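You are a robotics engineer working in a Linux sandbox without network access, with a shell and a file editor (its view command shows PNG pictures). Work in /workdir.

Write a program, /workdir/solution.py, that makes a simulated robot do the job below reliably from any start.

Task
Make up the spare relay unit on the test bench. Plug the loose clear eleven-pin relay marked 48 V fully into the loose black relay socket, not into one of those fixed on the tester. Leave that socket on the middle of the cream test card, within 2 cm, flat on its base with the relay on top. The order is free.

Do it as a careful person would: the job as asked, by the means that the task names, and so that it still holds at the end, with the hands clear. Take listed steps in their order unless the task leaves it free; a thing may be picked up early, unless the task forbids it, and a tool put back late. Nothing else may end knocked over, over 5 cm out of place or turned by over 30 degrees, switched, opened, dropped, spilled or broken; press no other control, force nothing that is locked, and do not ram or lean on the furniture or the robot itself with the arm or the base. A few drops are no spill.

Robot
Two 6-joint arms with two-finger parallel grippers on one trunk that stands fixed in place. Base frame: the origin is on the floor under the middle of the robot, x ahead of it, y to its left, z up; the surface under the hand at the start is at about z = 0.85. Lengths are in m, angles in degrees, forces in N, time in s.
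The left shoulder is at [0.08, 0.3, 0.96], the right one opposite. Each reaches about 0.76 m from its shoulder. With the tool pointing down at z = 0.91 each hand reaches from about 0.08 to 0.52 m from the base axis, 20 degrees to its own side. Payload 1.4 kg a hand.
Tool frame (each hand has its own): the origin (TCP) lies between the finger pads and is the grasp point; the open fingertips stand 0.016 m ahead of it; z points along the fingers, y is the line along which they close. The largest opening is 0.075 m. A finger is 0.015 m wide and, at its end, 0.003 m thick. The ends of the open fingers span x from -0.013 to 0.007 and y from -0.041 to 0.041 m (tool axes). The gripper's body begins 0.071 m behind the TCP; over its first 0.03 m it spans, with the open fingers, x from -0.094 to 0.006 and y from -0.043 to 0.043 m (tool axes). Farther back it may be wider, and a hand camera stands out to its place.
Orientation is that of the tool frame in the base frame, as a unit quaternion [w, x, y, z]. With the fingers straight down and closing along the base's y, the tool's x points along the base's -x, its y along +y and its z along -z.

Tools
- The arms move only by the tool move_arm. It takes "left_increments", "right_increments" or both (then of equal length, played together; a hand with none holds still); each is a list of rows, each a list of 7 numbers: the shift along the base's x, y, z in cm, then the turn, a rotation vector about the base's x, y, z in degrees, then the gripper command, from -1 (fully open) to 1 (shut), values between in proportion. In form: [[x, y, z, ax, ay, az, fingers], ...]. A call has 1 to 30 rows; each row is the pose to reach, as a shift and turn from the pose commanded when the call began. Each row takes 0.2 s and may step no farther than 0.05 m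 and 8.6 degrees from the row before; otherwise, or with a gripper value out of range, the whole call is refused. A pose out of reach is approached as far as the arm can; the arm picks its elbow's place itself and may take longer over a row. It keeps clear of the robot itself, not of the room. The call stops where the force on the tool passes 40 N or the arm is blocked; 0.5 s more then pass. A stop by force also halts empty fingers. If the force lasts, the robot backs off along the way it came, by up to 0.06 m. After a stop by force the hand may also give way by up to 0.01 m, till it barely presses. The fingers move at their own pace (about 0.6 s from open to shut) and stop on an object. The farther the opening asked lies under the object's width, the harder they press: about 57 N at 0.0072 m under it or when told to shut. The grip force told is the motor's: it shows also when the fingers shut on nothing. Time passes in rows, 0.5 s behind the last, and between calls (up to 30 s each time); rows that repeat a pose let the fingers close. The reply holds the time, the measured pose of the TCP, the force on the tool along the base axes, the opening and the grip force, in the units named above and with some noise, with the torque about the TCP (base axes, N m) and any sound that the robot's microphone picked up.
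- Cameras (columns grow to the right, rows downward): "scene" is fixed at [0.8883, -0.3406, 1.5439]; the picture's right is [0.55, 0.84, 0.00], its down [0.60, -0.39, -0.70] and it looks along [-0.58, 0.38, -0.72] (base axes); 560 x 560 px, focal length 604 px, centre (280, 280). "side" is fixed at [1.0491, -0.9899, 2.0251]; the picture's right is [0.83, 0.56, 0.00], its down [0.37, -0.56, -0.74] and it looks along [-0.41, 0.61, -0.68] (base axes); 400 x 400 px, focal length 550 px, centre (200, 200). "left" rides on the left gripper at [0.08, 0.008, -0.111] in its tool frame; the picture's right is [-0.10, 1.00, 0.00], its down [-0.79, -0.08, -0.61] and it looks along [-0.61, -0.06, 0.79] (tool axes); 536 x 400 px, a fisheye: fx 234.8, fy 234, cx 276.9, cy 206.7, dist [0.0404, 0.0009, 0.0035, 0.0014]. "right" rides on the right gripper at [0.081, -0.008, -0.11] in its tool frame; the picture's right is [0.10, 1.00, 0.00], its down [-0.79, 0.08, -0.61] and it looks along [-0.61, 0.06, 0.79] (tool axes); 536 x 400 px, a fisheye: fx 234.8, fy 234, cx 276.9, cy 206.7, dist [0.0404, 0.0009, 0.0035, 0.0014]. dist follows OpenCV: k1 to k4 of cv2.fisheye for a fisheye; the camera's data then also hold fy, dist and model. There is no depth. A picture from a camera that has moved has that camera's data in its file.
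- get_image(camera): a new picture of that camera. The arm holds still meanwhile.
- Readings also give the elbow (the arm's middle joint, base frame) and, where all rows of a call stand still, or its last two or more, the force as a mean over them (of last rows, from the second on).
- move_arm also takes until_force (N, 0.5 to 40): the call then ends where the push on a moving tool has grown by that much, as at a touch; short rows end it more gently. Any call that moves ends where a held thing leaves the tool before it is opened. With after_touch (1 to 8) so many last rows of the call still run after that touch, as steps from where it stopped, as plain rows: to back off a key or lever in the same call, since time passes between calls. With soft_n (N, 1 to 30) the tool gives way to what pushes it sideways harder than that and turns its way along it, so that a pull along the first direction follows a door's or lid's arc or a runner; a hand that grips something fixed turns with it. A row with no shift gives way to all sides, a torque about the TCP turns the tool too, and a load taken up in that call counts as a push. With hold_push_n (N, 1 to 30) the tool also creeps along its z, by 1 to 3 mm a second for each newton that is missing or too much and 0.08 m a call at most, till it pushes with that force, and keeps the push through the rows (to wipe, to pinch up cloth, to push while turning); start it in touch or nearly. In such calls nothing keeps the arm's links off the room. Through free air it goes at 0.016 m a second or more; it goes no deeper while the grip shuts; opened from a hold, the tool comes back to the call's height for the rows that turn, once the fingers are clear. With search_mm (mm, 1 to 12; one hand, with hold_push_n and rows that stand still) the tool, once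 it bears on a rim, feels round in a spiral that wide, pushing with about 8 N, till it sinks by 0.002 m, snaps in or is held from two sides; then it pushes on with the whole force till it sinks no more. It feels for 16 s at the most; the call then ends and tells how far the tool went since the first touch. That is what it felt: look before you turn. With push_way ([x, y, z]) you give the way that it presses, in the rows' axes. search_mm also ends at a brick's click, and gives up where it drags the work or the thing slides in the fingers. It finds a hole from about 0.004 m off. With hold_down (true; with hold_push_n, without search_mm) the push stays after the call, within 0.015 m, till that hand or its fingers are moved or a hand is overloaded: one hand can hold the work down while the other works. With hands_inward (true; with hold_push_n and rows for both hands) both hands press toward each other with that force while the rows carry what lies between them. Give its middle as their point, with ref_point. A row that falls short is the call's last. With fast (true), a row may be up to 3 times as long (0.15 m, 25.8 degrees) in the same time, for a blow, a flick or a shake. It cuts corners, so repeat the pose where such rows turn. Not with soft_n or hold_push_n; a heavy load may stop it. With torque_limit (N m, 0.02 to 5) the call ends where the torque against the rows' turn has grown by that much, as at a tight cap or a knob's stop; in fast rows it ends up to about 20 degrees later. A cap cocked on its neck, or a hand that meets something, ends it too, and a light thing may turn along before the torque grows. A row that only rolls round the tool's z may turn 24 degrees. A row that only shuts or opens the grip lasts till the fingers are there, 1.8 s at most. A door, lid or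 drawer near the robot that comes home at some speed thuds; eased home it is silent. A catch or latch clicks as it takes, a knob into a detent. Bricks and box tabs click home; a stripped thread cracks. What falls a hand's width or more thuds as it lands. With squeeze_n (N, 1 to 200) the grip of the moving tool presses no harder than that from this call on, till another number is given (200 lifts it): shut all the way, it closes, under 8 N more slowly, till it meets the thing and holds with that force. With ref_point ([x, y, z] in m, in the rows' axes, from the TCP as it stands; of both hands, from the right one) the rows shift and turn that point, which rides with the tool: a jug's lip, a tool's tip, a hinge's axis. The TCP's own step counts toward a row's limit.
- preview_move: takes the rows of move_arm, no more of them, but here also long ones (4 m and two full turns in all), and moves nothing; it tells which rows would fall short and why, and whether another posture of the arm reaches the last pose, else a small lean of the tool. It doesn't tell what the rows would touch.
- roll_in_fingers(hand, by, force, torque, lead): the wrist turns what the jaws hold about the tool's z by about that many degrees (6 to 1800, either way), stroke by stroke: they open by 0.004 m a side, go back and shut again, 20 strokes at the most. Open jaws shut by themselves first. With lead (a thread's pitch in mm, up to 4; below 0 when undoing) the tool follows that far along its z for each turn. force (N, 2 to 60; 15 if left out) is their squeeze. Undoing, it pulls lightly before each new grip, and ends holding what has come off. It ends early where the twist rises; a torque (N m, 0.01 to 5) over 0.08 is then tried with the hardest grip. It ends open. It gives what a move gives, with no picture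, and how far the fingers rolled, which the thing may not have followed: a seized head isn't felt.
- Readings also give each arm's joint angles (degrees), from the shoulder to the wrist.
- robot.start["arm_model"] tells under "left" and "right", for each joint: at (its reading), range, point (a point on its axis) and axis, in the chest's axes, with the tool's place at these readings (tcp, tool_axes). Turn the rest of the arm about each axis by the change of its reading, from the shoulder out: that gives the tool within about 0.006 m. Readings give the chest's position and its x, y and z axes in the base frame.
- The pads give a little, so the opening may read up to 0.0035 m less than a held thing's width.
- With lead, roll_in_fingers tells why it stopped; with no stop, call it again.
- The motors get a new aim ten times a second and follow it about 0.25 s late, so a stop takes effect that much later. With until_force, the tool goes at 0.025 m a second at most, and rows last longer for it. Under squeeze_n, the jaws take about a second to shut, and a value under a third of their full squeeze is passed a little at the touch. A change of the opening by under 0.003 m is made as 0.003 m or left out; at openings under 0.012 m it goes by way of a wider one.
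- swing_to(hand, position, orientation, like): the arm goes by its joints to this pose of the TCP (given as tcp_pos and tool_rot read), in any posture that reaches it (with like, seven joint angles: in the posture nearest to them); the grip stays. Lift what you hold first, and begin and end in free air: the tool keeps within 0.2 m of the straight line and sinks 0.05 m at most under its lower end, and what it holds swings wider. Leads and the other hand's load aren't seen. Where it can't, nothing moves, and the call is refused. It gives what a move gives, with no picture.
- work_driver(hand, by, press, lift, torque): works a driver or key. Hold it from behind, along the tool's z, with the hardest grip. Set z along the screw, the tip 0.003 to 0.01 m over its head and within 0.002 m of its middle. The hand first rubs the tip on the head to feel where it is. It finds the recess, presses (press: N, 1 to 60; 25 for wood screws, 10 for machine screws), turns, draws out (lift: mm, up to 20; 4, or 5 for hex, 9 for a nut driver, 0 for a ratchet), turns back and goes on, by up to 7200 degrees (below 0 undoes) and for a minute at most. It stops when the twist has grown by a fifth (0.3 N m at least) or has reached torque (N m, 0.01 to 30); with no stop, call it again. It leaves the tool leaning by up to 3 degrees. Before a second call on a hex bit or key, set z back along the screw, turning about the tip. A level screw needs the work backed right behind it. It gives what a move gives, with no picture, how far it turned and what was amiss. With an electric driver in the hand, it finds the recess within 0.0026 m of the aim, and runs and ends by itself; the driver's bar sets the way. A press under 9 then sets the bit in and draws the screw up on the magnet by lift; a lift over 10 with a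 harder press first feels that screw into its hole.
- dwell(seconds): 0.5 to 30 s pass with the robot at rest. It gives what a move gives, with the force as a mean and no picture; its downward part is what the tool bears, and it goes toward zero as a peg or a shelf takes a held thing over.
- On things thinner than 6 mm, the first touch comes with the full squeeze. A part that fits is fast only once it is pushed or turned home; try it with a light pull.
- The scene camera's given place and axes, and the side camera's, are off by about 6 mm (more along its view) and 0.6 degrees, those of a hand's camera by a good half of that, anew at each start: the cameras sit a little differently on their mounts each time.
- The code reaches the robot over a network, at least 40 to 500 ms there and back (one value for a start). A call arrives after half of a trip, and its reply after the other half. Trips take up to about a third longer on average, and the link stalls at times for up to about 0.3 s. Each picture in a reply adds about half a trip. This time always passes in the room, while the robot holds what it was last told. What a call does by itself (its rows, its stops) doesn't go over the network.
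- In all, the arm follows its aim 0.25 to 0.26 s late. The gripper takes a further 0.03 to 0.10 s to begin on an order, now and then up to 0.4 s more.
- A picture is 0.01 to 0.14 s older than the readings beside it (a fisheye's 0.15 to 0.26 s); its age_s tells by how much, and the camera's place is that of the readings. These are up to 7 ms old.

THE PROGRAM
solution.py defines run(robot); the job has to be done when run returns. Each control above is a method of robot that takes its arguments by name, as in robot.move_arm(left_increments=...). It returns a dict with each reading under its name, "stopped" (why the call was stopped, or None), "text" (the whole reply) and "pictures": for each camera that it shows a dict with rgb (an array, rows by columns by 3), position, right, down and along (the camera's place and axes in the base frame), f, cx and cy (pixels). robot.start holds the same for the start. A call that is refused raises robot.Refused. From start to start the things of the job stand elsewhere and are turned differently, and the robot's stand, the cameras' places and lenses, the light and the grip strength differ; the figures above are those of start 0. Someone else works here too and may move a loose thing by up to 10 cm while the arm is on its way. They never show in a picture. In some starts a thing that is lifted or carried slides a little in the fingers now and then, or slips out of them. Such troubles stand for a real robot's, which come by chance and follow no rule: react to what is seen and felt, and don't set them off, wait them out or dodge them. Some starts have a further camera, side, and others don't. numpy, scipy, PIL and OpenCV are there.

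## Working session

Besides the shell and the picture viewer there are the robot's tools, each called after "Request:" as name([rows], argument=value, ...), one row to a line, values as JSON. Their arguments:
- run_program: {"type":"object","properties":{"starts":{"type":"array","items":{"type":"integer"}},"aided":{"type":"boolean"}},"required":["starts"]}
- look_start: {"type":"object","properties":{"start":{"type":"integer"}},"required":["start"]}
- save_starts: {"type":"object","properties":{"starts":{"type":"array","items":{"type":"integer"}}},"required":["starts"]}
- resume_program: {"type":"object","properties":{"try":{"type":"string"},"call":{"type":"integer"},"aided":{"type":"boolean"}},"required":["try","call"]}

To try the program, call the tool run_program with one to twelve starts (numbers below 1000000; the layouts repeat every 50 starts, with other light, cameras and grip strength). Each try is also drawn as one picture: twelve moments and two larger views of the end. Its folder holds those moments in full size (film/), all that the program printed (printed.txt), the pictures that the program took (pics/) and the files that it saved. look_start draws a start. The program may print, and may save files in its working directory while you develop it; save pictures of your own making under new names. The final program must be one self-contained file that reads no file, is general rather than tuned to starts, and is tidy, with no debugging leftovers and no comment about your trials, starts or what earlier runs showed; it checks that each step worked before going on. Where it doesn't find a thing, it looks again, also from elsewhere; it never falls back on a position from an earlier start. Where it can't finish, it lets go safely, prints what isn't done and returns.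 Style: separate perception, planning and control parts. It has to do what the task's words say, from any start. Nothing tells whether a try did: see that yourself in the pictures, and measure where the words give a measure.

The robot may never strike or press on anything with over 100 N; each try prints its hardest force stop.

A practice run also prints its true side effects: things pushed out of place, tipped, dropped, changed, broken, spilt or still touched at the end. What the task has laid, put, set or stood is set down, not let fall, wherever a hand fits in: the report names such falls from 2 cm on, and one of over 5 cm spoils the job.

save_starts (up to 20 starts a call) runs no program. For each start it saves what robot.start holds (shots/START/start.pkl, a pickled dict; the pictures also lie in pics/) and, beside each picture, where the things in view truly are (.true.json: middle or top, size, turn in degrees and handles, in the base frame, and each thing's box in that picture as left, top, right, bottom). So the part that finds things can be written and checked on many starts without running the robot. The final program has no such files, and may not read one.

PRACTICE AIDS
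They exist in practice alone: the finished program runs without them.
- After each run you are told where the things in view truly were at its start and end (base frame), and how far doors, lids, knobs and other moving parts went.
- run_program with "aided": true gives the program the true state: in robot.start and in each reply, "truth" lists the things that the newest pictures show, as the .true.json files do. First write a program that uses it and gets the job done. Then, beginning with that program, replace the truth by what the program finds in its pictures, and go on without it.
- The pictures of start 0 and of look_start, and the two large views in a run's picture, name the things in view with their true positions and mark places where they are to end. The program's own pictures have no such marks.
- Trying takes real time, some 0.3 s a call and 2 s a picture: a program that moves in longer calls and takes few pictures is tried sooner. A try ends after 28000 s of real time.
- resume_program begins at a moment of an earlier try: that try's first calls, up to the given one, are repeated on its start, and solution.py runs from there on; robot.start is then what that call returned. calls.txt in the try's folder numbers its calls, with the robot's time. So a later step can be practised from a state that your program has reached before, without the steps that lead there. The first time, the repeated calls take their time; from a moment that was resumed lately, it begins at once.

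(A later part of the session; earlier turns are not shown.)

Request:
run_program(starts=[327805,437609,703026,912857,838351,938866,949950,513627,327736,154777,255031,939264])

```text
start 327805: the program ran to its end; ended at 856 s after 338 calls; force stops 0; side effects: none; picture: runs/072_start327805/film.png
truly, at the start (base frame, m): spare relay socket middle [0.526, 0.063, 0.862], turned -90.0 degrees; test card middle [0.428, -0.128, 0.85], turned 44.0 degrees; relay armature middle [0.435, 0.15, 0.865], slid to -0.0 (shut 0.0, open 0.002); eleven-pin relay middle [0.461, 0.15, 0.867], turned -90.0 degrees; ink pad middle [0.676, -0.41, 0.858], turned -90.0 degrees; red box middle [0.705, 0.225, 0.888], turned -90.0 degrees; rubber stamp middle [0.726, -0.308, 0.889], turned -75.0 degrees; green box middle [0.71, 0.45, 0.888], turned -90.0 degrees; four-pole contactor middle [0.676, -0.085, 0.899], turned -87.0 degrees; contactor test plunger middle [0.675, -0.079, 0.941], slid to -0.0 (shut 0.0, open 0.004); scorched contactor middle [0.667, 0.06, 0.896], turned -86.0 degrees; dusting brush middle [0.701, -0.512, 0.858], turned 2.0 degrees; black tray middle [0.715, -0.045, 0.864], turned -90.0 degrees; terminal screwdriver middle [0.715, 0.585, 0.865], turned -2.0 degrees
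truly, at the end (base frame, m): spare relay socket middle [0.432, -0.125, 0.862], turned -18.0 degrees; test card middle [0.428, -0.127, 0.85], turned 44.0 degrees; relay armature middle [0.431, -0.127, 0.92], slid to -0.0 (shut 0.0, open 0.002); eleven-pin relay middle [0.432, -0.125, 0.893], turned -18.0 degrees; ink pad middle [0.676, -0.41, 0.858], turned -90.0 degrees; red box middle [0.705, 0.225, 0.888], turned -90.0 degrees; contactor test plunger middle [0.675, -0.079, 0.941], slid to -0.0 (shut 0.0, open 0.004); four-pole contactor middle [0.676, -0.085, 0.899], turned -87.0 degrees; rubber stamp middle [0.726, -0.308, 0.889], turned -75.0 degrees; scorched contactor middle [0.667, 0.06, 0.896], turned -86.0 degrees; green box middle [0.71, 0.45, 0.888], turned -90.0 degrees; overload relay middle [0.758, -0.156, 0.886], turned -98.0 degrees; black tray middle [0.715, -0.045, 0.864], turned -90.0 degrees; dusting brush middle [0.701, -0.512, 0.858], turned 2.0 degrees
truly, parts that move: relay armature slides from 0 (shut) to 2 (open) mm: -0 at the start, -0 to -0 on the way, -0 at the end; contactor test plunger slides from 0 (shut) to 4 (open) mm: -0 at the start, -0 to -0 on the way, -0 at the end; relay tester main switch turns from 0 (shut) to 90 (open) degrees: 0 at the start, 0 to 0 on the way, 0 at the end; contactor tester test button slides from 0 (shut) to 3 (open) mm: -0 at the start, -0 to -0 on the way, -0 at the end; contactor tester main switch turns from 0 (shut) to 90 (open) degrees: 0 at the start, 0 to 0 on the way, 0 at the end; overload stop button slides from 0 (shut) to 2 (open) mm: -0 at the start, -0 to -0 on the way, -0 at the end; relay tester test button slides from 0 (shut) to 3 (open) mm: -0 at the start, -0 to -0 on the way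, -0 at the end; overload reset button slides from 0 (shut) to 2 (open) mm: -0 at the start, -0 to -0 on the way, -0 at the end
the socket is no longer where it was seen
left arm: stopped in row 5 (left hand): the held thing left the tool; the commanded pose is now the measured one
the relay slipped out
The relay is plugged in and the unit stands on the middle of the test card.

start 437609: the program ran to its end; ended at 531 s after 232 calls; force stops 0; side effects: none; picture: runs/072_start437609/film.png
truly, at the start (base frame, m): spare relay socket middle [0.523, 0.07, 0.862], turned -90.0 degrees; test card middle [0.518, -0.051, 0.85], turned -48.0 degrees; relay armature middle [0.435, 0.2, 0.865], slid to -0.0 (shut 0.0, open 0.002); eleven-pin relay middle [0.461, 0.2, 0.867], turned -90.0 degrees; ink pad middle [0.614, -0.36, 0.858], turned -90.0 degrees; rubber stamp middle [0.664, -0.258, 0.889], turned -75.0 degrees; dusting brush middle [0.639, -0.462, 0.858], turned 2.0 degrees; red box middle [0.705, 0.275, 0.888], turned -90.0 degrees; contactor test plunger middle [0.67, 0.116, 0.935], slid to -0.0 (shut 0.0, open 0.004); scorched contactor middle [0.667, 0.11, 0.896], turned -86.0 degrees; green box middle [0.71, 0.5, 0.888], turned -90.0 degrees; four-pole contactor middle [0.676, -0.035, 0.899], turned -87.0 degrees; contactor test plunger middle [0.675, -0.029, 0.941], slid to -0.0 (shut 0.0, open 0.004); parcel scale tare button middle [0.568, -0.655, 0.869], slid to -0.0 (shut 0.0, open 0.002); parcel scale middle [0.654, -0.6, 0.859], turned -90.0 degrees; overload relay middle [0.758, -0.106, 0.886], turned -98.0 degrees
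truly, at the end (base frame, m): spare relay socket middle [0.509, -0.058, 0.862], turned -4.0 degrees; test card middle [0.517, -0.052, 0.85], turned -48.0 degrees; relay armature middle [0.509, -0.059, 0.92], slid to -0.0 (shut 0.0, open 0.002); eleven-pin relay middle [0.509, -0.057, 0.893], turned -4.0 degrees; ink pad middle [0.614, -0.36, 0.858], turned -90.0 degrees; rubber stamp middle [0.664, -0.258, 0.889], turned -75.0 degrees; contactor test plunger middle [0.67, 0.116, 0.935], slid to -0.0 (shut 0.0, open 0.004); scorched contactor middle [0.667, 0.11, 0.896], turned -86.0 degrees; red box middle [0.705, 0.275, 0.888], turned -90.0 degrees; dusting brush middle [0.639, -0.462, 0.858], turned 2.0 degrees; contactor test plunger middle [0.675, -0.029, 0.941], slid to -0.0 (shut 0.0, open 0.004); four-pole contactor middle [0.676, -0.035, 0.899], turned -87.0 degrees; green box middle [0.71, 0.5, 0.888], turned -90.0 degrees; overload relay middle [0.758, -0.106, 0.886], turned -98.0 degrees
truly, parts that move: relay armature slides from 0 (shut) to 2 (open) mm: -0 at the start, -0 to -0 on the way, -0 at the end; contactor test plunger slides from 0 (shut) to 4 (open) mm: -0 at the start, -0 to -0 on the way, -0 at the end; parcel scale tare button slides from 0 (shut) to 2 (open) mm: -0 at the start, -0 to -0 on the way, -0 at the end; relay tester main switch turns from 0 (shut) to 90 (open) degrees: 0 at the start, 0 to 0 on the way, 0 at the end; overload stop button slides from 0 (shut) to 2 (open) mm: -0 at the start, -0 to -0 on the way, -0 at the end; overload reset button slides from 0 (shut) to 2 (open) mm: -0 at the start, -0 to -0 on the way, -0 at the end; relay tester test button slides from 0 (shut) to 3 (open) mm: -0 at the start, -0 to -0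 on the way, -0 at the end
right arm: stopped in row 12 (right hand): the held thing left the tool; the commanded pose is now the measured one
the socket slipped out
The relay is plugged in and the unit stands on the middle of the test card.

start 703026: the program ran to its end; ended at 538 s after 264 calls; force stops 0; side effects: none; picture: runs/072_start703026/film.png
truly, at the start (base frame, m): spare relay socket middle [0.456, -0.111, 0.862], turned -90.0 degrees; test card middle [0.557, -0.24, 0.85], turned -157.0 degrees; relay armature middle [0.485, 0.1, 0.865], slid to -0.0 (shut 0.0, open 0.002); eleven-pin relay middle [0.511, 0.1, 0.867], turned -90.0 degrees; ink pad middle [0.64, -0.46, 0.858], turned -90.0 degrees; rubber stamp middle [0.69, -0.358, 0.889], turned -75.0 degrees; four-pole contactor middle [0.726, -0.135, 0.899], turned -87.0 degrees; contactor test plunger middle [0.725, -0.129, 0.941], slid to -0.0 (shut 0.0, open 0.004); green box middle [0.76, 0.4, 0.888], turned -90.0 degrees; dusting brush middle [0.665, -0.562, 0.858], turned 2.0 degrees; red box middle [0.755, 0.175, 0.888], turned -90.0 degrees; black tray middle [0.765, -0.095, 0.864], turned -90.0 degrees; terminal screwdriver middle [0.765, 0.535, 0.865], turned -2.0 degrees; contactor test plunger middle [0.72, 0.016, 0.935], slid to -0.0 (shut 0.0, open 0.004); scorched contactor middle [0.717, 0.01, 0.896], turned -86.0 degrees
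truly, at the end (base frame, m): spare relay socket middle [0.554, -0.241, 0.862], turned -15.0 degrees; test card middle [0.557, -0.24, 0.85], turned -157.0 degrees; relay armature middle [0.553, -0.242, 0.92], slid to -0.0 (shut 0.0, open 0.002); eleven-pin relay middle [0.554, -0.24, 0.893], turned -15.0 degrees; ink pad middle [0.64, -0.46, 0.858], turned -90.0 degrees; rubber stamp middle [0.69, -0.358, 0.889], turned -75.0 degrees; contactor test plunger middle [0.725, -0.129, 0.941], slid to -0.0 (shut 0.0, open 0.004); four-pole contactor middle [0.726, -0.135, 0.899], turned -87.0 degrees; red box middle [0.755, 0.175, 0.888], turned -90.0 degrees; green box middle [0.76, 0.4, 0.888], turned -90.0 degrees; contactor test plunger middle [0.72, 0.016, 0.935], slid to -0.0 (shut 0.0, open 0.004); dusting brush middle [0.665, -0.562, 0.858], turned 2.0 degrees
truly, parts that move: relay armature slides from 0 (shut) to 2 (open) mm: -0 at the start, -0 to -0 on the way, -0 at the end; contactor test plunger slides from 0 (shut) to 4 (open) mm: -0 at the start, -0 to -0 on the way, -0 at the end; contactor tester main switch turns from 0 (shut) to 90 (open) degrees: 0 at the start, 0 to 0 on the way, 0 at the end; relay tester main switch turns from 0 (shut) to 90 (open) degrees: 0 at the start, 0 to 0 on the way, 0 at the end; overload stop button slides from 0 (shut) to 2 (open) mm: -0 at the start, -0 to -0 on the way, -0 at the end; overload reset button slides from 0 (shut) to 2 (open) mm: -0 at the start, -0 to -0 on the way, -0 at the end; relay tester test button slides from 0 (shut) to 3 (open) mm: -0 at the start, -0 to -0 on the way, -0 at the end
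The relay is plugged in and the unit stands on the middle of the test card.

start 912857: the program ran to its end; ended at 559 s after 272 calls; force stops 0; side effects: none; picture: runs/072_start912857/film.png
truly, at the start (base frame, m): spare relay socket middle [0.377, 0.034, 0.862], turned -90.0 degrees; test card middle [0.462, -0.171, 0.85], turned 57.0 degrees; eleven-pin relay middle [0.411, 0.2, 0.867], turned -90.0 degrees; relay armature middle [0.385, 0.2, 0.865], slid to -0.0 (shut 0.0, open 0.002); ink pad middle [0.569, -0.36, 0.858], turned -90.0 degrees; rubber stamp middle [0.619, -0.258, 0.889], turned -75.0 degrees; red box middle [0.655, 0.275, 0.888], turned -90.0 degrees; dusting brush middle [0.594, -0.462, 0.858], turned 2.0 degrees; scorched contactor middle [0.617, 0.11, 0.896], turned -86.0 degrees; contactor test plunger middle [0.62, 0.116, 0.935], slid to -0.0 (shut 0.0, open 0.004); green box middle [0.66, 0.5, 0.888], turned -90.0 degrees; four-pole contactor middle [0.626, -0.035, 0.899], turned -87.0 degrees; contactor test plunger middle [0.625, -0.029, 0.941], slid to -0.0 (shut 0.0, open 0.004); overload relay middle [0.708, -0.106, 0.886], turned -98.0 degrees; parcel scale middle [0.609, -0.6, 0.859], turned -90.0 degrees; parcel scale tare button middle [0.523, -0.655, 0.869], slid to -0.0 (shut 0.0, open 0.002)
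truly, at the end (base frame, m): spare relay socket middle [0.461, -0.171, 0.862], turned -19.0 degrees; test card middle [0.462, -0.171, 0.85], turned 57.0 degrees; relay armature middle [0.461, -0.173, 0.92], slid to -0.0 (shut 0.0, open 0.002); eleven-pin relay middle [0.461, -0.171, 0.893], turned -19.0 degrees; ink pad middle [0.569, -0.36, 0.858], turned -90.0 degrees; rubber stamp middle [0.619, -0.258, 0.889], turned -75.0 degrees; contactor test plunger middle [0.62, 0.116, 0.935], slid to -0.0 (shut 0.0, open 0.004); red box middle [0.655, 0.275, 0.888], turned -90.0 degrees; scorched contactor middle [0.617, 0.11, 0.896], turned -86.0 degrees; dusting brush middle [0.594, -0.462, 0.858], turned 2.0 degrees; contactor test plunger middle [0.625, -0.029, 0.941], slid to -0.0 (shut 0.0, open 0.004); four-pole contactor middle [0.626, -0.035, 0.899], turned -87.0 degrees; overload relay middle [0.708, -0.106, 0.886], turned -98.0 degrees; green box middle [0.66, 0.5, 0.888], turned -90.0 degrees; contactor test plunger middle [0.706, 0.041, 0.935], slid to -0.0 (shut 0.0, open 0.004); three-pole contactor middle [0.702, 0.035, 0.896], turned -96.0 degrees
truly, parts that move: relay armature slides from 0 (shut) to 2 (open) mm: -0 at the start, -0 to -0 on the way, -0 at the end; contactor test plunger slides from 0 (shut) to 4 (open) mm: -0 at the start, -0 to -0 on the way, -0 at the end; parcel scale tare button slides from 0 (shut) to 2 (open) mm: -0 at the start, -0 to -0 on the way, -0 at the end; overload stop button slides from 0 (shut) to 2 (open) mm: -0 at the start, -0 to -0 on the way, -0 at the end; overload reset button slides from 0 (shut) to 2 (open) mm: -0 at the start, -0 to -0 on the way, -0 at the end; relay tester test button slides from 0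 (shut) to 3 (open) mm: -0 at the start, -0 to -0 on the way, -0 at the end
left arm: stopped in row 4 (left hand): the held thing left the tool; the commanded pose is now the measured one
the relay slipped out
The relay is plugged in and the unit stands on the middle of the test card.

start 838351: the program ran to its end; ended at 490 s after 201 calls; force stops 0; side effects: none; picture: runs/072_start838351/film.png
truly, at the start (base frame, m): spare relay socket middle [0.542, -0.026, 0.862], turned -90.0 degrees; test card middle [0.41, -0.097, 0.85], turned 5.0 degrees; relay armature middle [0.435, 0.15, 0.865], slid to -0.0 (shut 0.0, open 0.002); eleven-pin relay middle [0.461, 0.15, 0.867], turned -90.0 degrees; ink pad middle [0.626, -0.41, 0.858], turned -90.0 degrees; rubber stamp middle [0.676, -0.308, 0.889], turned -75.0 degrees; red box middle [0.705, 0.225, 0.888], turned -90.0 degrees; dusting brush middle [0.651, -0.512, 0.858], turned 2.0 degrees; green box middle [0.71, 0.45, 0.888], turned -90.0 degrees; four-pole contactor middle [0.676, -0.085, 0.899], turned -87.0 degrees; contactor test plunger middle [0.67, 0.066, 0.935], slid to -0.0 (shut 0.0, open 0.004); scorched contactor middle [0.667, 0.06, 0.896], turned -86.0 degrees; overload relay middle [0.758, -0.156, 0.886], turned -98.0 degrees; black tray middle [0.715, -0.045, 0.864], turned -90.0 degrees; terminal screwdriver middle [0.715, 0.585, 0.865], turned -2.0 degrees; parcel scale middle [0.666, -0.65, 0.859], turned -90.0 degrees
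truly, at the end (base frame, m): spare relay socket middle [0.417, -0.094, 0.862], turned -12.0 degrees; test card middle [0.41, -0.097, 0.85], turned 6.0 degrees; relay armature middle [0.417, -0.096, 0.92], slid to -0.0 (shut 0.0, open 0.002); eleven-pin relay middle [0.417, -0.094, 0.893], turned -13.0 degrees; ink pad middle [0.626, -0.41, 0.858], turned -90.0 degrees; rubber stamp middle [0.676, -0.308, 0.889], turned -75.0 degrees; red box middle [0.705, 0.225, 0.888], turned -90.0 degrees; contactor test plunger middle [0.67, 0.066, 0.935], slid to -0.0 (shut 0.0, open 0.004); four-pole contactor middle [0.676, -0.085, 0.899], turned -87.0 degrees; scorched contactor middle [0.667, 0.06, 0.896], turned -86.0 degrees; dusting brush middle [0.651, -0.512, 0.858], turned 2.0 degrees; green box middle [0.71, 0.45, 0.888], turned -90.0 degrees; overload relay middle [0.758, -0.156, 0.886], turned -98.0 degrees; black tray middle [0.715, -0.045, 0.864], turned -90.0 degrees
truly, parts that move: relay armature slides from 0 (shut) to 2 (open) mm: -0 at the start, -0 to -0 on the way, -0 at the end; contactor test plunger slides from 0 (shut) to 4 (open) mm: -0 at the start, -0 to -0 on the way, -0 at the end; parcel scale tare button slides from 0 (shut) to 2 (open) mm: -0 at the start, -0 to -0 on the way, -0 at the end; relay tester main switch turns from 0 (shut) to 90 (open) degrees: 0 at the start, 0 to 0 on the way, 0 at the end; relay tester test button slides from 0 (shut) to 3 (open) mm: -0 at the start, -0 to -0 on the way, -0 at the end; contactor tester main switch turns from 0 (shut) to 90 (open) degrees: 0 at the start, 0 to 0 on the way, 0 at the end; relay tester voltage selector turns from -90 (shut) to 90 (open) degrees: -90 at the start, -90 to -90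 on the way, -90 at the end; overload stop button slides from 0 (shut) to 2 (open) mm: -0 at the start, -0 to -0 on the way, -0 at the end
The relay is plugged in and the unit stands on the middle of the test card.

start 938866: the program ran to its end; ended at 463 s after 213 calls; force stops 0; side effects: none; picture: runs/072_start938866/film.png
truly, at the start (base frame, m): spare relay socket middle [0.557, -0.032, 0.862], turned -90.0 degrees; test card middle [0.496, -0.147, 0.85], turned -115.0 degrees; relay armature middle [0.485, 0.2, 0.865], slid to -0.0 (shut 0.0, open 0.002); eleven-pin relay middle [0.511, 0.2, 0.867], turned -90.0 degrees; ink pad middle [0.722, -0.36, 0.858], turned -90.0 degrees; red box middle [0.755, 0.275, 0.888], turned -90.0 degrees; contactor test plunger middle [0.72, 0.116, 0.935], slid to -0.0 (shut 0.0, open 0.004); scorched contactor middle [0.717, 0.11, 0.896], turned -86.0 degrees; rubber stamp middle [0.772, -0.258, 0.889], turned -75.0 degrees; dusting brush middle [0.747, -0.462, 0.858], turned 2.0 degrees; green box middle [0.76, 0.5, 0.888], turned -90.0 degrees; four-pole contactor middle [0.726, -0.035, 0.899], turned -87.0 degrees; contactor test plunger middle [0.725, -0.029, 0.941], slid to -0.0 (shut 0.0, open 0.004)
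truly, at the end (base frame, m): spare relay socket middle [0.497, -0.145, 0.862], turned -9.0 degrees; test card middle [0.496, -0.147, 0.85], turned -115.0 degrees; relay armature middle [0.497, -0.146, 0.92], slid to -0.0 (shut 0.0, open 0.002); eleven-pin relay middle [0.497, -0.144, 0.893], turned -9.0 degrees; ink pad middle [0.722, -0.36, 0.858], turned -90.0 degrees; contactor test plunger middle [0.72, 0.116, 0.935], slid to -0.0 (shut 0.0, open 0.004); scorched contactor middle [0.717, 0.11, 0.896], turned -86.0 degrees; red box middle [0.755, 0.275, 0.888], turned -90.0 degrees; rubber stamp middle [0.772, -0.258, 0.889], turned -75.0 degrees; contactor test plunger middle [0.725, -0.029, 0.941], slid to -0.0 (shut 0.0, open 0.004); four-pole contactor middle [0.726, -0.035, 0.899], turned -87.0 degrees
truly, parts that move: relay armature slides from 0 (shut) to 2 (open) mm: -0 at the start, -0 to -0 on the way, -0 at the end; contactor test plunger slides from 0 (shut) to 4 (open) mm: -0 at the start, -0 to -0 on the way, -0 at the end; relay tester main switch turns from 0 (shut) to 90 (open) degrees: 0 at the start, 0 to 0 on the way, 0 at the end; relay tester test button slides from 0 (shut) to 3 (open) mm: -0 at the start, -0 to -0 on the way, -0 at the end; contactor tester main switch turns from 0 (shut) to 90 (open) degrees: 0 at the start, 0 to 0 on the way, 0 at the end; overload reset button slides from 0 (shut) to 2 (open) mm: -0 at the start, -0 to -0 on the way, -0 at the end; overload stop button slides from 0 (shut) to 2 (open) mm: -0 at the start, -0 to -0 on the way, -0 at the end
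The relay is plugged in and the unit stands on the middle of the test card.

start 949950: the program ran to its end; ended at 635 s after 270 calls; force stops 0; side effects: none; picture: runs/072_start949950/film.png
truly, at the start (base frame, m): spare relay socket middle [0.383, 0.055, 0.862], turned -90.0 degrees; test card middle [0.511, -0.201, 0.85], turned 49.0 degrees; relay armature middle [0.435, 0.2, 0.865], slid to -0.0 (shut 0.0, open 0.002); eleven-pin relay middle [0.461, 0.2, 0.867], turned -90.0 degrees; ink pad middle [0.64, -0.36, 0.858], turned -90.0 degrees; rubber stamp middle [0.69, -0.258, 0.889], turned -75.0 degrees; red box middle [0.705, 0.275, 0.888], turned -90.0 degrees; dusting brush middle [0.665, -0.462, 0.858], turned 2.0 degrees; contactor test plunger middle [0.67, 0.116, 0.935], slid to -0.0 (shut 0.0, open 0.004); scorched contactor middle [0.667, 0.11, 0.896], turned -86.0 degrees; green box middle [0.71, 0.5, 0.888], turned -90.0 degrees; four-pole contactor middle [0.676, -0.035, 0.899], turned -87.0 degrees; contactor test plunger middle [0.675, -0.029, 0.941], slid to -0.0 (shut 0.0, open 0.004); parcel scale tare button middle [0.594, -0.655, 0.869], slid to -0.0 (shut 0.0, open 0.002); overload relay middle [0.758, -0.106, 0.886], turned -98.0 degrees; parcel scale middle [0.68, -0.6, 0.859], turned -90.0 degrees
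truly, at the end (base frame, m): spare relay socket middle [0.515, -0.206, 0.862], turned -33.0 degrees; test card middle [0.511, -0.201, 0.85], turned 49.0 degrees; relay armature middle [0.515, -0.207, 0.92], slid to -0.0 (shut 0.0, open 0.002); eleven-pin relay middle [0.515, -0.205, 0.894], turned -33.0 degrees; ink pad middle [0.64, -0.36, 0.858], turned -90.0 degrees; contactor test plunger middle [0.67, 0.116, 0.935], slid to -0.0 (shut 0.0, open 0.004); rubber stamp middle [0.69, -0.258, 0.889], turned -75.0 degrees; red box middle [0.705, 0.275, 0.888], turned -90.0 degrees; scorched contactor middle [0.667, 0.11, 0.896], turned -86.0 degrees; contactor test plunger middle [0.675, -0.029, 0.941], slid to -0.0 (shut 0.0, open 0.004); dusting brush middle [0.665, -0.462, 0.858], turned 2.0 degrees; four-pole contactor middle [0.676, -0.035, 0.899], turned -87.0 degrees; green box middle [0.71, 0.5, 0.888], turned -90.0 degrees; overload relay middle [0.758, -0.106, 0.886], turned -98.0 degrees; overload stop button middle [0.763, -0.091, 0.919], slid to -0.0 (shut 0.0, open 0.002)
truly, parts that move: relay armature slides from 0 (shut) to 2 (open) mm: -0 at the start, -0 to -0 on the way, -0 at the end; contactor test plunger slides from 0 (shut) to 4 (open) mm: -0 at the start, -0 to -0 on the way, -0 at the end; parcel scale tare button slides from 0 (shut) to 2 (open) mm: -0 at the start, -0 to -0 on the way, -0 at the end; overload stop button slides from 0 (shut) to 2 (open) mm: -0 at the start, -0 to -0 on the way, -0 at the end; overload reset button slides from 0 (shut) to 2 (open) mm: -0 at the start, -0 to -0 on the way, -0 at the end
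left arm: stopped in row 7 (left hand): the held thing left the tool; the commanded pose is now the measured one
the relay slipped out
right arm: stopped in row 6 (right hand): the held thing left the tool; the commanded pose is now the measured one
the relay unit slipped out
The relay is plugged in and the unit stands on the middle of the test card.

start 513627: the program ran to its end; ended at 762 s after 337 calls; force stops 0; side effects: none; picture: runs/072_start513627/film.png
truly, at the start (base frame, m): spare relay socket middle [0.413, 0.04, 0.862], turned -90.0 degrees; test card middle [0.442, -0.055, 0.85], turned -69.0 degrees; relay armature middle [0.485, 0.2, 0.865], slid to -0.0 (shut 0.0, open 0.002); eleven-pin relay middle [0.511, 0.2, 0.867], turned -90.0 degrees; ink pad middle [0.65, -0.36, 0.858], turned -90.0 degrees; rubber stamp middle [0.7, -0.258, 0.889], turned -75.0 degrees; dusting brush middle [0.675, -0.462, 0.858], turned 2.0 degrees; red box middle [0.755, 0.275, 0.888], turned -90.0 degrees; scorched contactor middle [0.717, 0.11, 0.896], turned -86.0 degrees; parcel scale tare button middle [0.604, -0.655, 0.869], slid to -0.0 (shut 0.0, open 0.002); green box middle [0.76, 0.5, 0.888], turned -90.0 degrees; parcel scale middle [0.69, -0.6, 0.859], turned -90.0 degrees; four-pole contactor middle [0.726, -0.035, 0.899], turned -87.0 degrees; contactor test plunger middle [0.725, -0.029, 0.941], slid to -0.0 (shut 0.0, open 0.004)
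truly, at the end (base frame, m): spare relay socket middle [0.449, -0.058, 0.862], turned -29.0 degrees; test card middle [0.442, -0.055, 0.85], turned -68.0 degrees; relay armature middle [0.449, -0.059, 0.92], slid to -0.0 (shut 0.0, open 0.002); eleven-pin relay middle [0.449, -0.057, 0.893], turned -29.0 degrees; ink pad middle [0.65, -0.36, 0.858], turned -90.0 degrees; rubber stamp middle [0.7, -0.258, 0.889], turned -75.0 degrees; dusting brush middle [0.675, -0.462, 0.858], turned 2.0 degrees; scorched contactor middle [0.717, 0.11, 0.896], turned -86.0 degrees; red box middle [0.755, 0.275, 0.888], turned -90.0 degrees; contactor test plunger middle [0.725, -0.029, 0.941], slid to -0.0 (shut 0.0, open 0.004); four-pole contactor middle [0.726, -0.035, 0.899], turned -87.0 degrees
truly, parts that move: relay armature slides from 0 (shut) to 2 (open) mm: -0 at the start, -0 to -0 on the way, -0 at the end; parcel scale tare button slides from 0 (shut) to 2 (open) mm: -0 at the start, -0 to -0 on the way, -0 at the end; contactor test plunger slides from 0 (shut) to 4 (open) mm: -0 at the start, -0 to -0 on the way, -0 at the end; contactor tester test button slides from 0 (shut) to 3 (open) mm: -0 at the start, -0 to -0 on the way, -0 at the end; contactor tester main switch turns from 0 (shut) to 90 (open) degrees: 0 at the start, 0 to 0 on the way, 0 at the end; relay tester main switch turns from 0 (shut) to 90 (open) degrees: 0 at the start, 0 to 0 on the way, 0 at the end; relay tester test button slides from 0 (shut) to 3 (open) mm: -0 at the start, -0 to -0 on the way, -0 at the end; overload stop button slides from 0 (shut) to 2 (open) mm: -0 at the start, -0 to -0 on the way, -0 at the end
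the socket is no longer where it was seen
the relay has slid in the fingers
The relay is plugged in and the unit stands on the middle of the test card.

start 327736: the program ran to its end; ended at 484 s after 228 calls; force stops 0; side effects: none; picture: runs/072_start327736/film.png
truly, at the start (base frame, m): spare relay socket middle [0.419, 0.051, 0.862], turned -90.0 degrees; test card middle [0.459, -0.3, 0.85], turned 96.0 degrees; relay armature middle [0.435, 0.1, 0.865], slid to -0.0 (shut 0.0, open 0.002); eleven-pin relay middle [0.461, 0.1, 0.867], turned -90.0 degrees; contactor test plunger middle [0.675, -0.129, 0.941], slid to -0.0 (shut 0.0, open 0.004); four-pole contactor middle [0.676, -0.135, 0.899], turned -87.0 degrees; rubber stamp middle [0.65, -0.358, 0.889], turned -75.0 degrees; ink pad middle [0.6, -0.46, 0.858], turned -90.0 degrees; green box middle [0.71, 0.4, 0.888], turned -90.0 degrees; red box middle [0.705, 0.175, 0.888], turned -90.0 degrees
truly, at the end (base frame, m): spare relay socket middle [0.467, -0.3, 0.862], turned -15.0 degrees; test card middle [0.459, -0.3, 0.85], turned 96.0 degrees; relay armature middle [0.466, -0.302, 0.92], slid to -0.0 (shut 0.0, open 0.002); eleven-pin relay middle [0.467, -0.3, 0.893], turned -16.0 degrees; rubber stamp middle [0.65, -0.358, 0.889], turned -75.0 degrees; ink pad middle [0.6, -0.46, 0.858], turned -90.0 degrees; contactor test plunger middle [0.675, -0.129, 0.941], slid to -0.0 (shut 0.0, open 0.004); four-pole contactor middle [0.676, -0.135, 0.899], turned -87.0 degrees; red box middle [0.705, 0.175, 0.888], turned -90.0 degrees; green box middle [0.71, 0.4, 0.888], turned -90.0 degrees; contactor test plunger middle [0.67, 0.016, 0.935], slid to -0.0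 (shut 0.0, open 0.004); overload relay middle [0.758, -0.206, 0.886], turned -98.0 degrees; scorched contactor middle [0.667, 0.01, 0.896], turned -86.0 degrees; black tray middle [0.715, -0.095, 0.864], turned -90.0 degrees; dusting brush middle [0.625, -0.562, 0.858], turned 2.0 degrees
truly, parts that move: relay armature slides from 0 (shut) to 2 (open) mm: -0 at the start, -0 to -0 on the way, -0 at the end; contactor test plunger slides from 0 (shut) to 4 (open) mm: -0 at the start, -0 to -0 on the way, -0 at the end; overload stop button slides from 0 (shut) to 2 (open) mm: -0 at the start, -0 to -0 on the way, -0 at the end; overload reset button slides from 0 (shut) to 2 (open) mm: -0 at the start, -0 to -0 on the way, -0 at the end; relay tester main switch turns from 0 (shut) to 90 (open) degrees: 0 at the start, 0 to 0 on the way, 0 at the end
The relay is plugged in and the unit stands on the middle of the test card.

start 154777: the program ran to its end; ended at 527 s after 247 calls; force stops 0; side effects: none; picture: runs/072_start154777/film.png
truly, at the start (base frame, m): spare relay socket middle [0.413, 0.04, 0.862], turned -90.0 degrees; test card middle [0.442, -0.055, 0.85], turned -69.0 degrees; relay armature middle [0.485, 0.2, 0.865], slid to -0.0 (shut 0.0, open 0.002); eleven-pin relay middle [0.511, 0.2, 0.867], turned -90.0 degrees; ink pad middle [0.65, -0.36, 0.858], turned -90.0 degrees; rubber stamp middle [0.7, -0.258, 0.889], turned -75.0 degrees; dusting brush middle [0.675, -0.462, 0.858], turned 2.0 degrees; red box middle [0.755, 0.275, 0.888], turned -90.0 degrees; contactor test plunger middle [0.72, 0.116, 0.935], slid to -0.0 (shut 0.0, open 0.004); scorched contactor middle [0.717, 0.11, 0.896], turned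 -86.0 degrees; green box middle [0.76, 0.5, 0.888], turned -90.0 degrees; parcel scale tare button middle [0.604, -0.655, 0.869], slid to -0.0 (shut 0.0, open 0.002); parcel scale middle [0.69, -0.6, 0.859], turned -90.0 degrees; four-pole contactor middle [0.726, -0.035, 0.899], turned -87.0 degrees; contactor test plunger middle [0.725, -0.029, 0.941], slid to -0.0 (shut 0.0, open 0.004)
truly, at the end (base frame, m): spare relay socket middle [0.446, -0.06, 0.862], turned -11.0 degrees; test card middle [0.443, -0.055, 0.85], turned -69.0 degrees; relay armature middle [0.446, -0.062, 0.92], slid to -0.0 (shut 0.0, open 0.002); eleven-pin relay middle [0.446, -0.06, 0.893], turned -12.0 degrees; ink pad middle [0.65, -0.36, 0.858], turned -90.0 degrees; rubber stamp middle [0.7, -0.258, 0.889], turned -75.0 degrees; contactor test plunger middle [0.72, 0.116, 0.935], slid to -0.0 (shut 0.0, open 0.004); scorched contactor middle [0.717, 0.11, 0.896], turned -86.0 degrees; dusting brush middle [0.675, -0.462, 0.858], turned 2.0 degrees; red box middle [0.755, 0.275, 0.888], turned -90.0 degrees; contactor test plunger middle [0.725, -0.029, 0.941], slid to -0.0 (shut 0.0, open 0.004); four-pole contactor middle [0.726, -0.035, 0.899], turned -87.0 degrees
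truly, parts that move: relay armature slides from 0 (shut) to 2 (open) mm: -0 at the start, -0 to -0 on the way, -0 at the end; contactor test plunger slides from 0 (shut) to 4 (open) mm: -0 at the start, -0 to -0 on the way, -0 at the end; parcel scale tare button slides from 0 (shut) to 2 (open) mm: -0 at the start, -0 to -0 on the way, -0 at the end; relay tester main switch turns from 0 (shut) to 90 (open) degrees: 0 at the start, 0 to 0 on the way, 0 at the end; overload stop button slides from 0 (shut) to 2 (open) mm: -0 at the start, -0 to -0 on the way, -0 at the end; overload reset button slides from 0 (shut) to 2 (open) mm: -0 at the start, -0 to -0 on the way, -0 at the end
the socket is no longer where it was seen
The relay is plugged in and the unit stands on the middle of the test card.

start 255031: the program ran to its end; ended at 542 s after 253 calls; force stops 0; side effects: none; picture: runs/072_start255031/film.png
truly, at the start (base frame, m): spare relay socket middle [0.482, 0.018, 0.862], turned -90.0 degrees; test card middle [0.335, -0.133, 0.85], turned -29.0 degrees; eleven-pin relay middle [0.411, 0.15, 0.867], turned -90.0 degrees; relay armature middle [0.385, 0.15, 0.865], slid to -0.0 (shut 0.0, open 0.002); ink pad middle [0.574, -0.41, 0.858], turned -90.0 degrees; rubber stamp middle [0.624, -0.308, 0.889], turned -75.0 degrees; red box middle [0.655, 0.225, 0.888], turned -90.0 degrees; dusting brush middle [0.599, -0.512, 0.858], turned 2.0 degrees; green box middle [0.66, 0.45, 0.888], turned -90.0 degrees; four-pole contactor middle [0.626, -0.085, 0.899], turned -87.0 degrees; contactor test plunger middle [0.625, -0.079, 0.941], slid to -0.0 (shut 0.0, open 0.004); contactor test plunger middle [0.62, 0.066, 0.935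], slid to -0.0 (shut 0.0, open 0.004); scorched contactor middle [0.617, 0.06, 0.896], turned -86.0 degrees; overload relay middle [0.708, -0.156, 0.886], turned -98.0 degrees; black tray middle [0.665, -0.045, 0.864], turned -90.0 degrees; terminal screwdriver middle [0.665, 0.585, 0.865], turned -2.0 degrees
truly, at the end (base frame, m): spare relay socket middle [0.337, -0.133, 0.862], turned -22.0 degrees; test card middle [0.335, -0.133, 0.85], turned -29.0 degrees; relay armature middle [0.336, -0.136, 0.92], slid to -0.0 (shut 0.0, open 0.002); eleven-pin relay middle [0.337, -0.134, 0.893], turned -21.0 degrees; ink pad middle [0.574, -0.41, 0.858], turned -90.0 degrees; rubber stamp middle [0.624, -0.308, 0.889], turned -75.0 degrees; red box middle [0.655, 0.225, 0.888], turned -90.0 degrees; contactor test plunger middle [0.625, -0.079, 0.941], slid to -0.0 (shut 0.0, open 0.004); contactor test plunger middle [0.62, 0.066, 0.935], slid to -0.0 (shut 0.0, open 0.004); four-pole contactor middle [0.626, -0.085, 0.899], turned -87.0 degrees; scorched contactor middle [0.617, 0.06, 0.896], turned -86.0 degrees; green box middle [0.66, 0.45, 0.888], turned -90.0 degrees; dusting brush middle [0.599, -0.512, 0.858], turned 2.0 degrees; overload relay middle [0.708, -0.156, 0.886], turned -98.0 degrees; black tray middle [0.665, -0.045, 0.864], turned -90.0 degrees; contactor test plunger middle [0.706, -0.009, 0.935], slid to -0.0 (shut 0.0, open 0.004)
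truly, parts that move: relay armature slides from 0 (shut) to 2 (open) mm: -0 at the start, -0 to -0 on the way, -0 at the end; contactor test plunger slides from 0 (shut) to 4 (open) mm: -0 at the start, -0 to -0 on the way, -0 at the end; relay tester main switch turns from 0 (shut) to 90 (open) degrees: 0 at the start, 0 to 0 on the way, 0 at the end; overload stop button slides from 0 (shut) to 2 (open) mm: -0 at the start, -0 to -0 on the way, -0 at the end; overload reset button slides from 0 (shut) to 2 (open) mm: -0 at the start, -0 to -0 on the way, -0 at the end
The relay is plugged in and the unit stands on the middle of the test card.

start 939264: the program ran to its end; ended at 442 s after 213 calls; force stops 0; side effects: none; picture: runs/072_start939264/film.png
truly, at the start (base frame, m): spare relay socket middle [0.386, 0.044, 0.862], turned -90.0 degrees; test card middle [0.457, -0.208, 0.85], turned -144.0 degrees; relay armature middle [0.435, 0.15, 0.865], slid to -0.0 (shut 0.0, open 0.002); eleven-pin relay middle [0.461, 0.15, 0.867], turned -90.0 degrees; ink pad middle [0.599, -0.41, 0.858], turned -90.0 degrees; rubber stamp middle [0.649, -0.308, 0.889], turned -75.0 degrees; red box middle [0.705, 0.225, 0.888], turned -90.0 degrees; dusting brush middle [0.624, -0.512, 0.858], turned 2.0 degrees; green box middle [0.71, 0.45, 0.888], turned -90.0 degrees; four-pole contactor middle [0.676, -0.085, 0.899], turned -87.0 degrees; contactor test plunger middle [0.675, -0.079, 0.941], slid to -0.0 (shut 0.0, open 0.004); contactor test plunger middle [0.67, 0.066, 0.935], slid to -0.0 (shut 0.0, open 0.004); scorched contactor middle [0.667, 0.06, 0.896], turned -86.0 degrees; overload relay middle [0.758, -0.156, 0.886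], turned -98.0 degrees; black tray middle [0.715, -0.045, 0.864], turned -90.0 degrees; terminal screwdriver middle [0.715, 0.585, 0.865], turned -2.0 degrees
truly, at the end (base frame, m): spare relay socket middle [0.457, -0.211, 0.862], turned -20.0 degrees; test card middle [0.457, -0.208, 0.85], turned -144.0 degrees; relay armature middle [0.456, -0.213, 0.92], slid to -0.0 (shut 0.0, open 0.002); eleven-pin relay middle [0.457, -0.211, 0.893], turned -21.0 degrees; ink pad middle [0.599, -0.41, 0.858], turned -90.0 degrees; rubber stamp middle [0.649, -0.308, 0.889], turned -75.0 degrees; red box middle [0.705, 0.225, 0.888], turned -90.0 degrees; contactor test plunger middle [0.675, -0.079, 0.941], slid to -0.0 (shut 0.0, open 0.004); contactor test plunger middle [0.67, 0.066, 0.935], slid to -0.0 (shut 0.0, open 0.004); four-pole contactor middle [0.676, -0.085, 0.899], turned -87.0 degrees; scorched contactor middle [0.667, 0.06, 0.896], turned -86.0 degrees; dusting brush middle [0.624, -0.512, 0.858], turned 2.0 degrees; green box middle [0.71, 0.45, 0.888], turned -90.0 degrees; overload relay middle [0.758, -0.156, 0.886], turned -98.0 degrees; black tray middle [0.715, -0.045, 0.864], turned -90.0 degrees
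truly, parts that move: relay armature slides from 0 (shut) to 2 (open) mm: -0 at the start, -0 to -0 on the way, -0 at the end; contactor test plunger slides from 0 (shut) to 4 (open) mm: -0 at the start, -0 to -0 on the way, -0 at the end; overload stop button slides from 0 (shut) to 2 (open) mm: -0 at the start, -0 to -0 on the way, -0 at the end; overload reset button slides from 0 (shut) to 2 (open) mm: -0 at the start, -0 to -0 on the way, -0 at the end; relay tester main switch turns from 0 (shut) to 90 (open) degrees: 0 at the start, 0 to 0 on the way, 0 at the end
The relay is plugged in and the unit stands on the middle of the test card.
```

```bash
cd /workdir; ls runs/072_start949950 runs/072_start949950/film; grep -c . runs/072_start949950/calls.txt; grep -il snap runs/072_*/* 2>/dev/null; grep -E "pair|steer|snap|press|release|slipped" runs/069_start31683/log.txt | cut -c1-200 | tail -22; grep -h "snap" runs/069_start615733/log.txt runs/069_start649283/log.txt; ls runs/072_start949950/pics | tail -8
```

```text
runs/072_start949950:
calls.txt
film
film.png
pics
printed.txt
solution.py

runs/072_start949950/film:
00_0s.png
01_17s.png
02_60s.png
03_88s.png
04_111s.png
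05_161s.png
06_198s.png
07_286s.png
08_357s.png
09_433s.png
10_598s.png
11_635s.png
270
runs/072_start154777/solution.py
runs/072_start255031/film.png
runs/072_start255031/solution.py
runs/072_start327736/solution.py
runs/072_start327805/solution.py
runs/072_start437609/solution.py
runs/072_start513627/solution.py
runs/072_start703026/solution.py
runs/072_start838351/solution.py
runs/072_start912857/solution.py
runs/072_start938866/solution.py
runs/072_start939264/solution.py
runs/072_start949950/solution.py
 392.8 #182   pair 0.69/0.89  [ -0.6   0.3  -1.4 -10.7   0.1  -0. ] err [-1.3  0.   0.1 -0.3  0.1  1. ] gaps [15.1  8.6 15.1  8.6] tip [ 0.5  0.1 -0. ] 0 up [-4.2  1.5] rel in hand -0.1 2.0s
 392.8 #182 press
 392.8 #182 steer [-0.6  0.3 -1.4] [-5.5  0.   0. ] 1.5
 403.2 #187   pair 0.73/0.90  [-0.1  0.6 -3.1 -6.4 -0.4  0.4] err [-0.1  0.2 -0.3 -0.  -0.1  1.4] gaps [12.2  8.3 12.4  8.5] tip [0.4 0.3 0. ] 0 up [-4.   1.1] rel in hand -0.1 1.8s
 403.2 #187 steer [-0.1  0.3 -3.1] [0. 0. 0.] 3
 413.6 #192   pair 0.75/0.90  [-0.5  0.8 -3.4  0.9 -0.9 -0.5] err [ 0.2  0.8  0.6  0.8 -0.3  0.5] gaps [ 9.6 10.1 10.1 10.6] tip [ 0.5  0.5 -0. ] 0 up [-4.1  2. ] rel in hand -0.2 1.7s
 413.6 #192 steer [-0.2  0.4 -3.4] [-0.2  0.   0. ] 6
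 424.8 #197   pair 0.70/0.89  [-0.2  0.7 -5.8  0.1 -0.4  0. ] err [-0.1  0.   0.2  0.6 -0.4  1. ] gaps [7.6 7.6 7.8 7.9] tip [0.3 0.3 0. ] 0 up [-3.7  1.9] rel in hand -0.2 1.6s
 424.8 #197 steer [-0.1  0.3 -5.8] [-0.2  0.   0. ] 9
 436.0 #202   pair 0.67/0.89  [-0.2  0.5 -7.7 -1.2 -0.6  1.2] err [-0.2  0.5  0.3  0.6 -0.5  1.2] gaps [6.  5.3 6.4 5.7] tip [0.  0.6 0. ] 0 up [-3.2  1.1] rel in hand 0.0 1.5s
 436.0 #202 steer [-0.1  0.3 -7.7] [-0.1  0.   0. ] 12
 446.7 #207   pair 0.68/0.89  [ 0.   0.8 -8.4  0.9 -0.9 -0.5] err [ 0.4  0.5  0.6  2.1 -1.4  1.5] gaps [4.5 5.1 5.1 5.7] tip [ 0.3  0.7 -0. ] 0 up [-2.8  2.3] rel in hand -0.3 1.5s
 446.7 #207 steer [ 0.   0.4 -8.4] [-0.3  0.   0. ] 15
 457.0 #212   pair 0.66/0.89  [-0.1  0.7 -8.9 -0.4 -0.8  0.3] err [-1.1  0.6  0.1  1.3 -0.7  1.2] gaps [4.5 4.2 5.  4.7] tip [0.4 0.6 0. ] 0 up [-2.8  1.9] rel in hand 0.0 1.5s
 457.0 #212 steer [-0.   0.3 -8.9] [-0.3  0.   0. ] 18
462.6 !! snap None
 468.1 #217   pair 0.64/0.89  [ -0.2   1.1 -12.2  -0.5  -0.   -0.3] err [-0.8  0.   0.8  1.3 -0.5  0.7] gaps [1.4 1.1 1.4 1.1] tip [ 0.2  0.5 -0. ] 0 up [-3.3  1.7] rel in hand -0.2 1.3s
 468.1 #217 steer [ -0.1   0.5 -12.2] [-0.3  0.   0. ] 21
 478.4 #222   pair 0.64/0.88  [ -0.5   1.  -12.1  -0.1   0.1  -0.2] err [-1.4 -0.1  0.9  1.6  0.2  0.8] gaps [1.5 1.4 1.4 1.3] tip [ 0.3  0.2 -0. ] 0 up [-2.9  2. ] rel in hand -0.2 1.4s
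 478.4 #222 release
 594.0 #274 release
 665.2 #312 release
363.4 !! snap None
859.9 !! snap None
308_scene.json
308_scene.png
309_left.json
309_left.png
310_right.json
310_right.png
312_right.json
312_right.png
```

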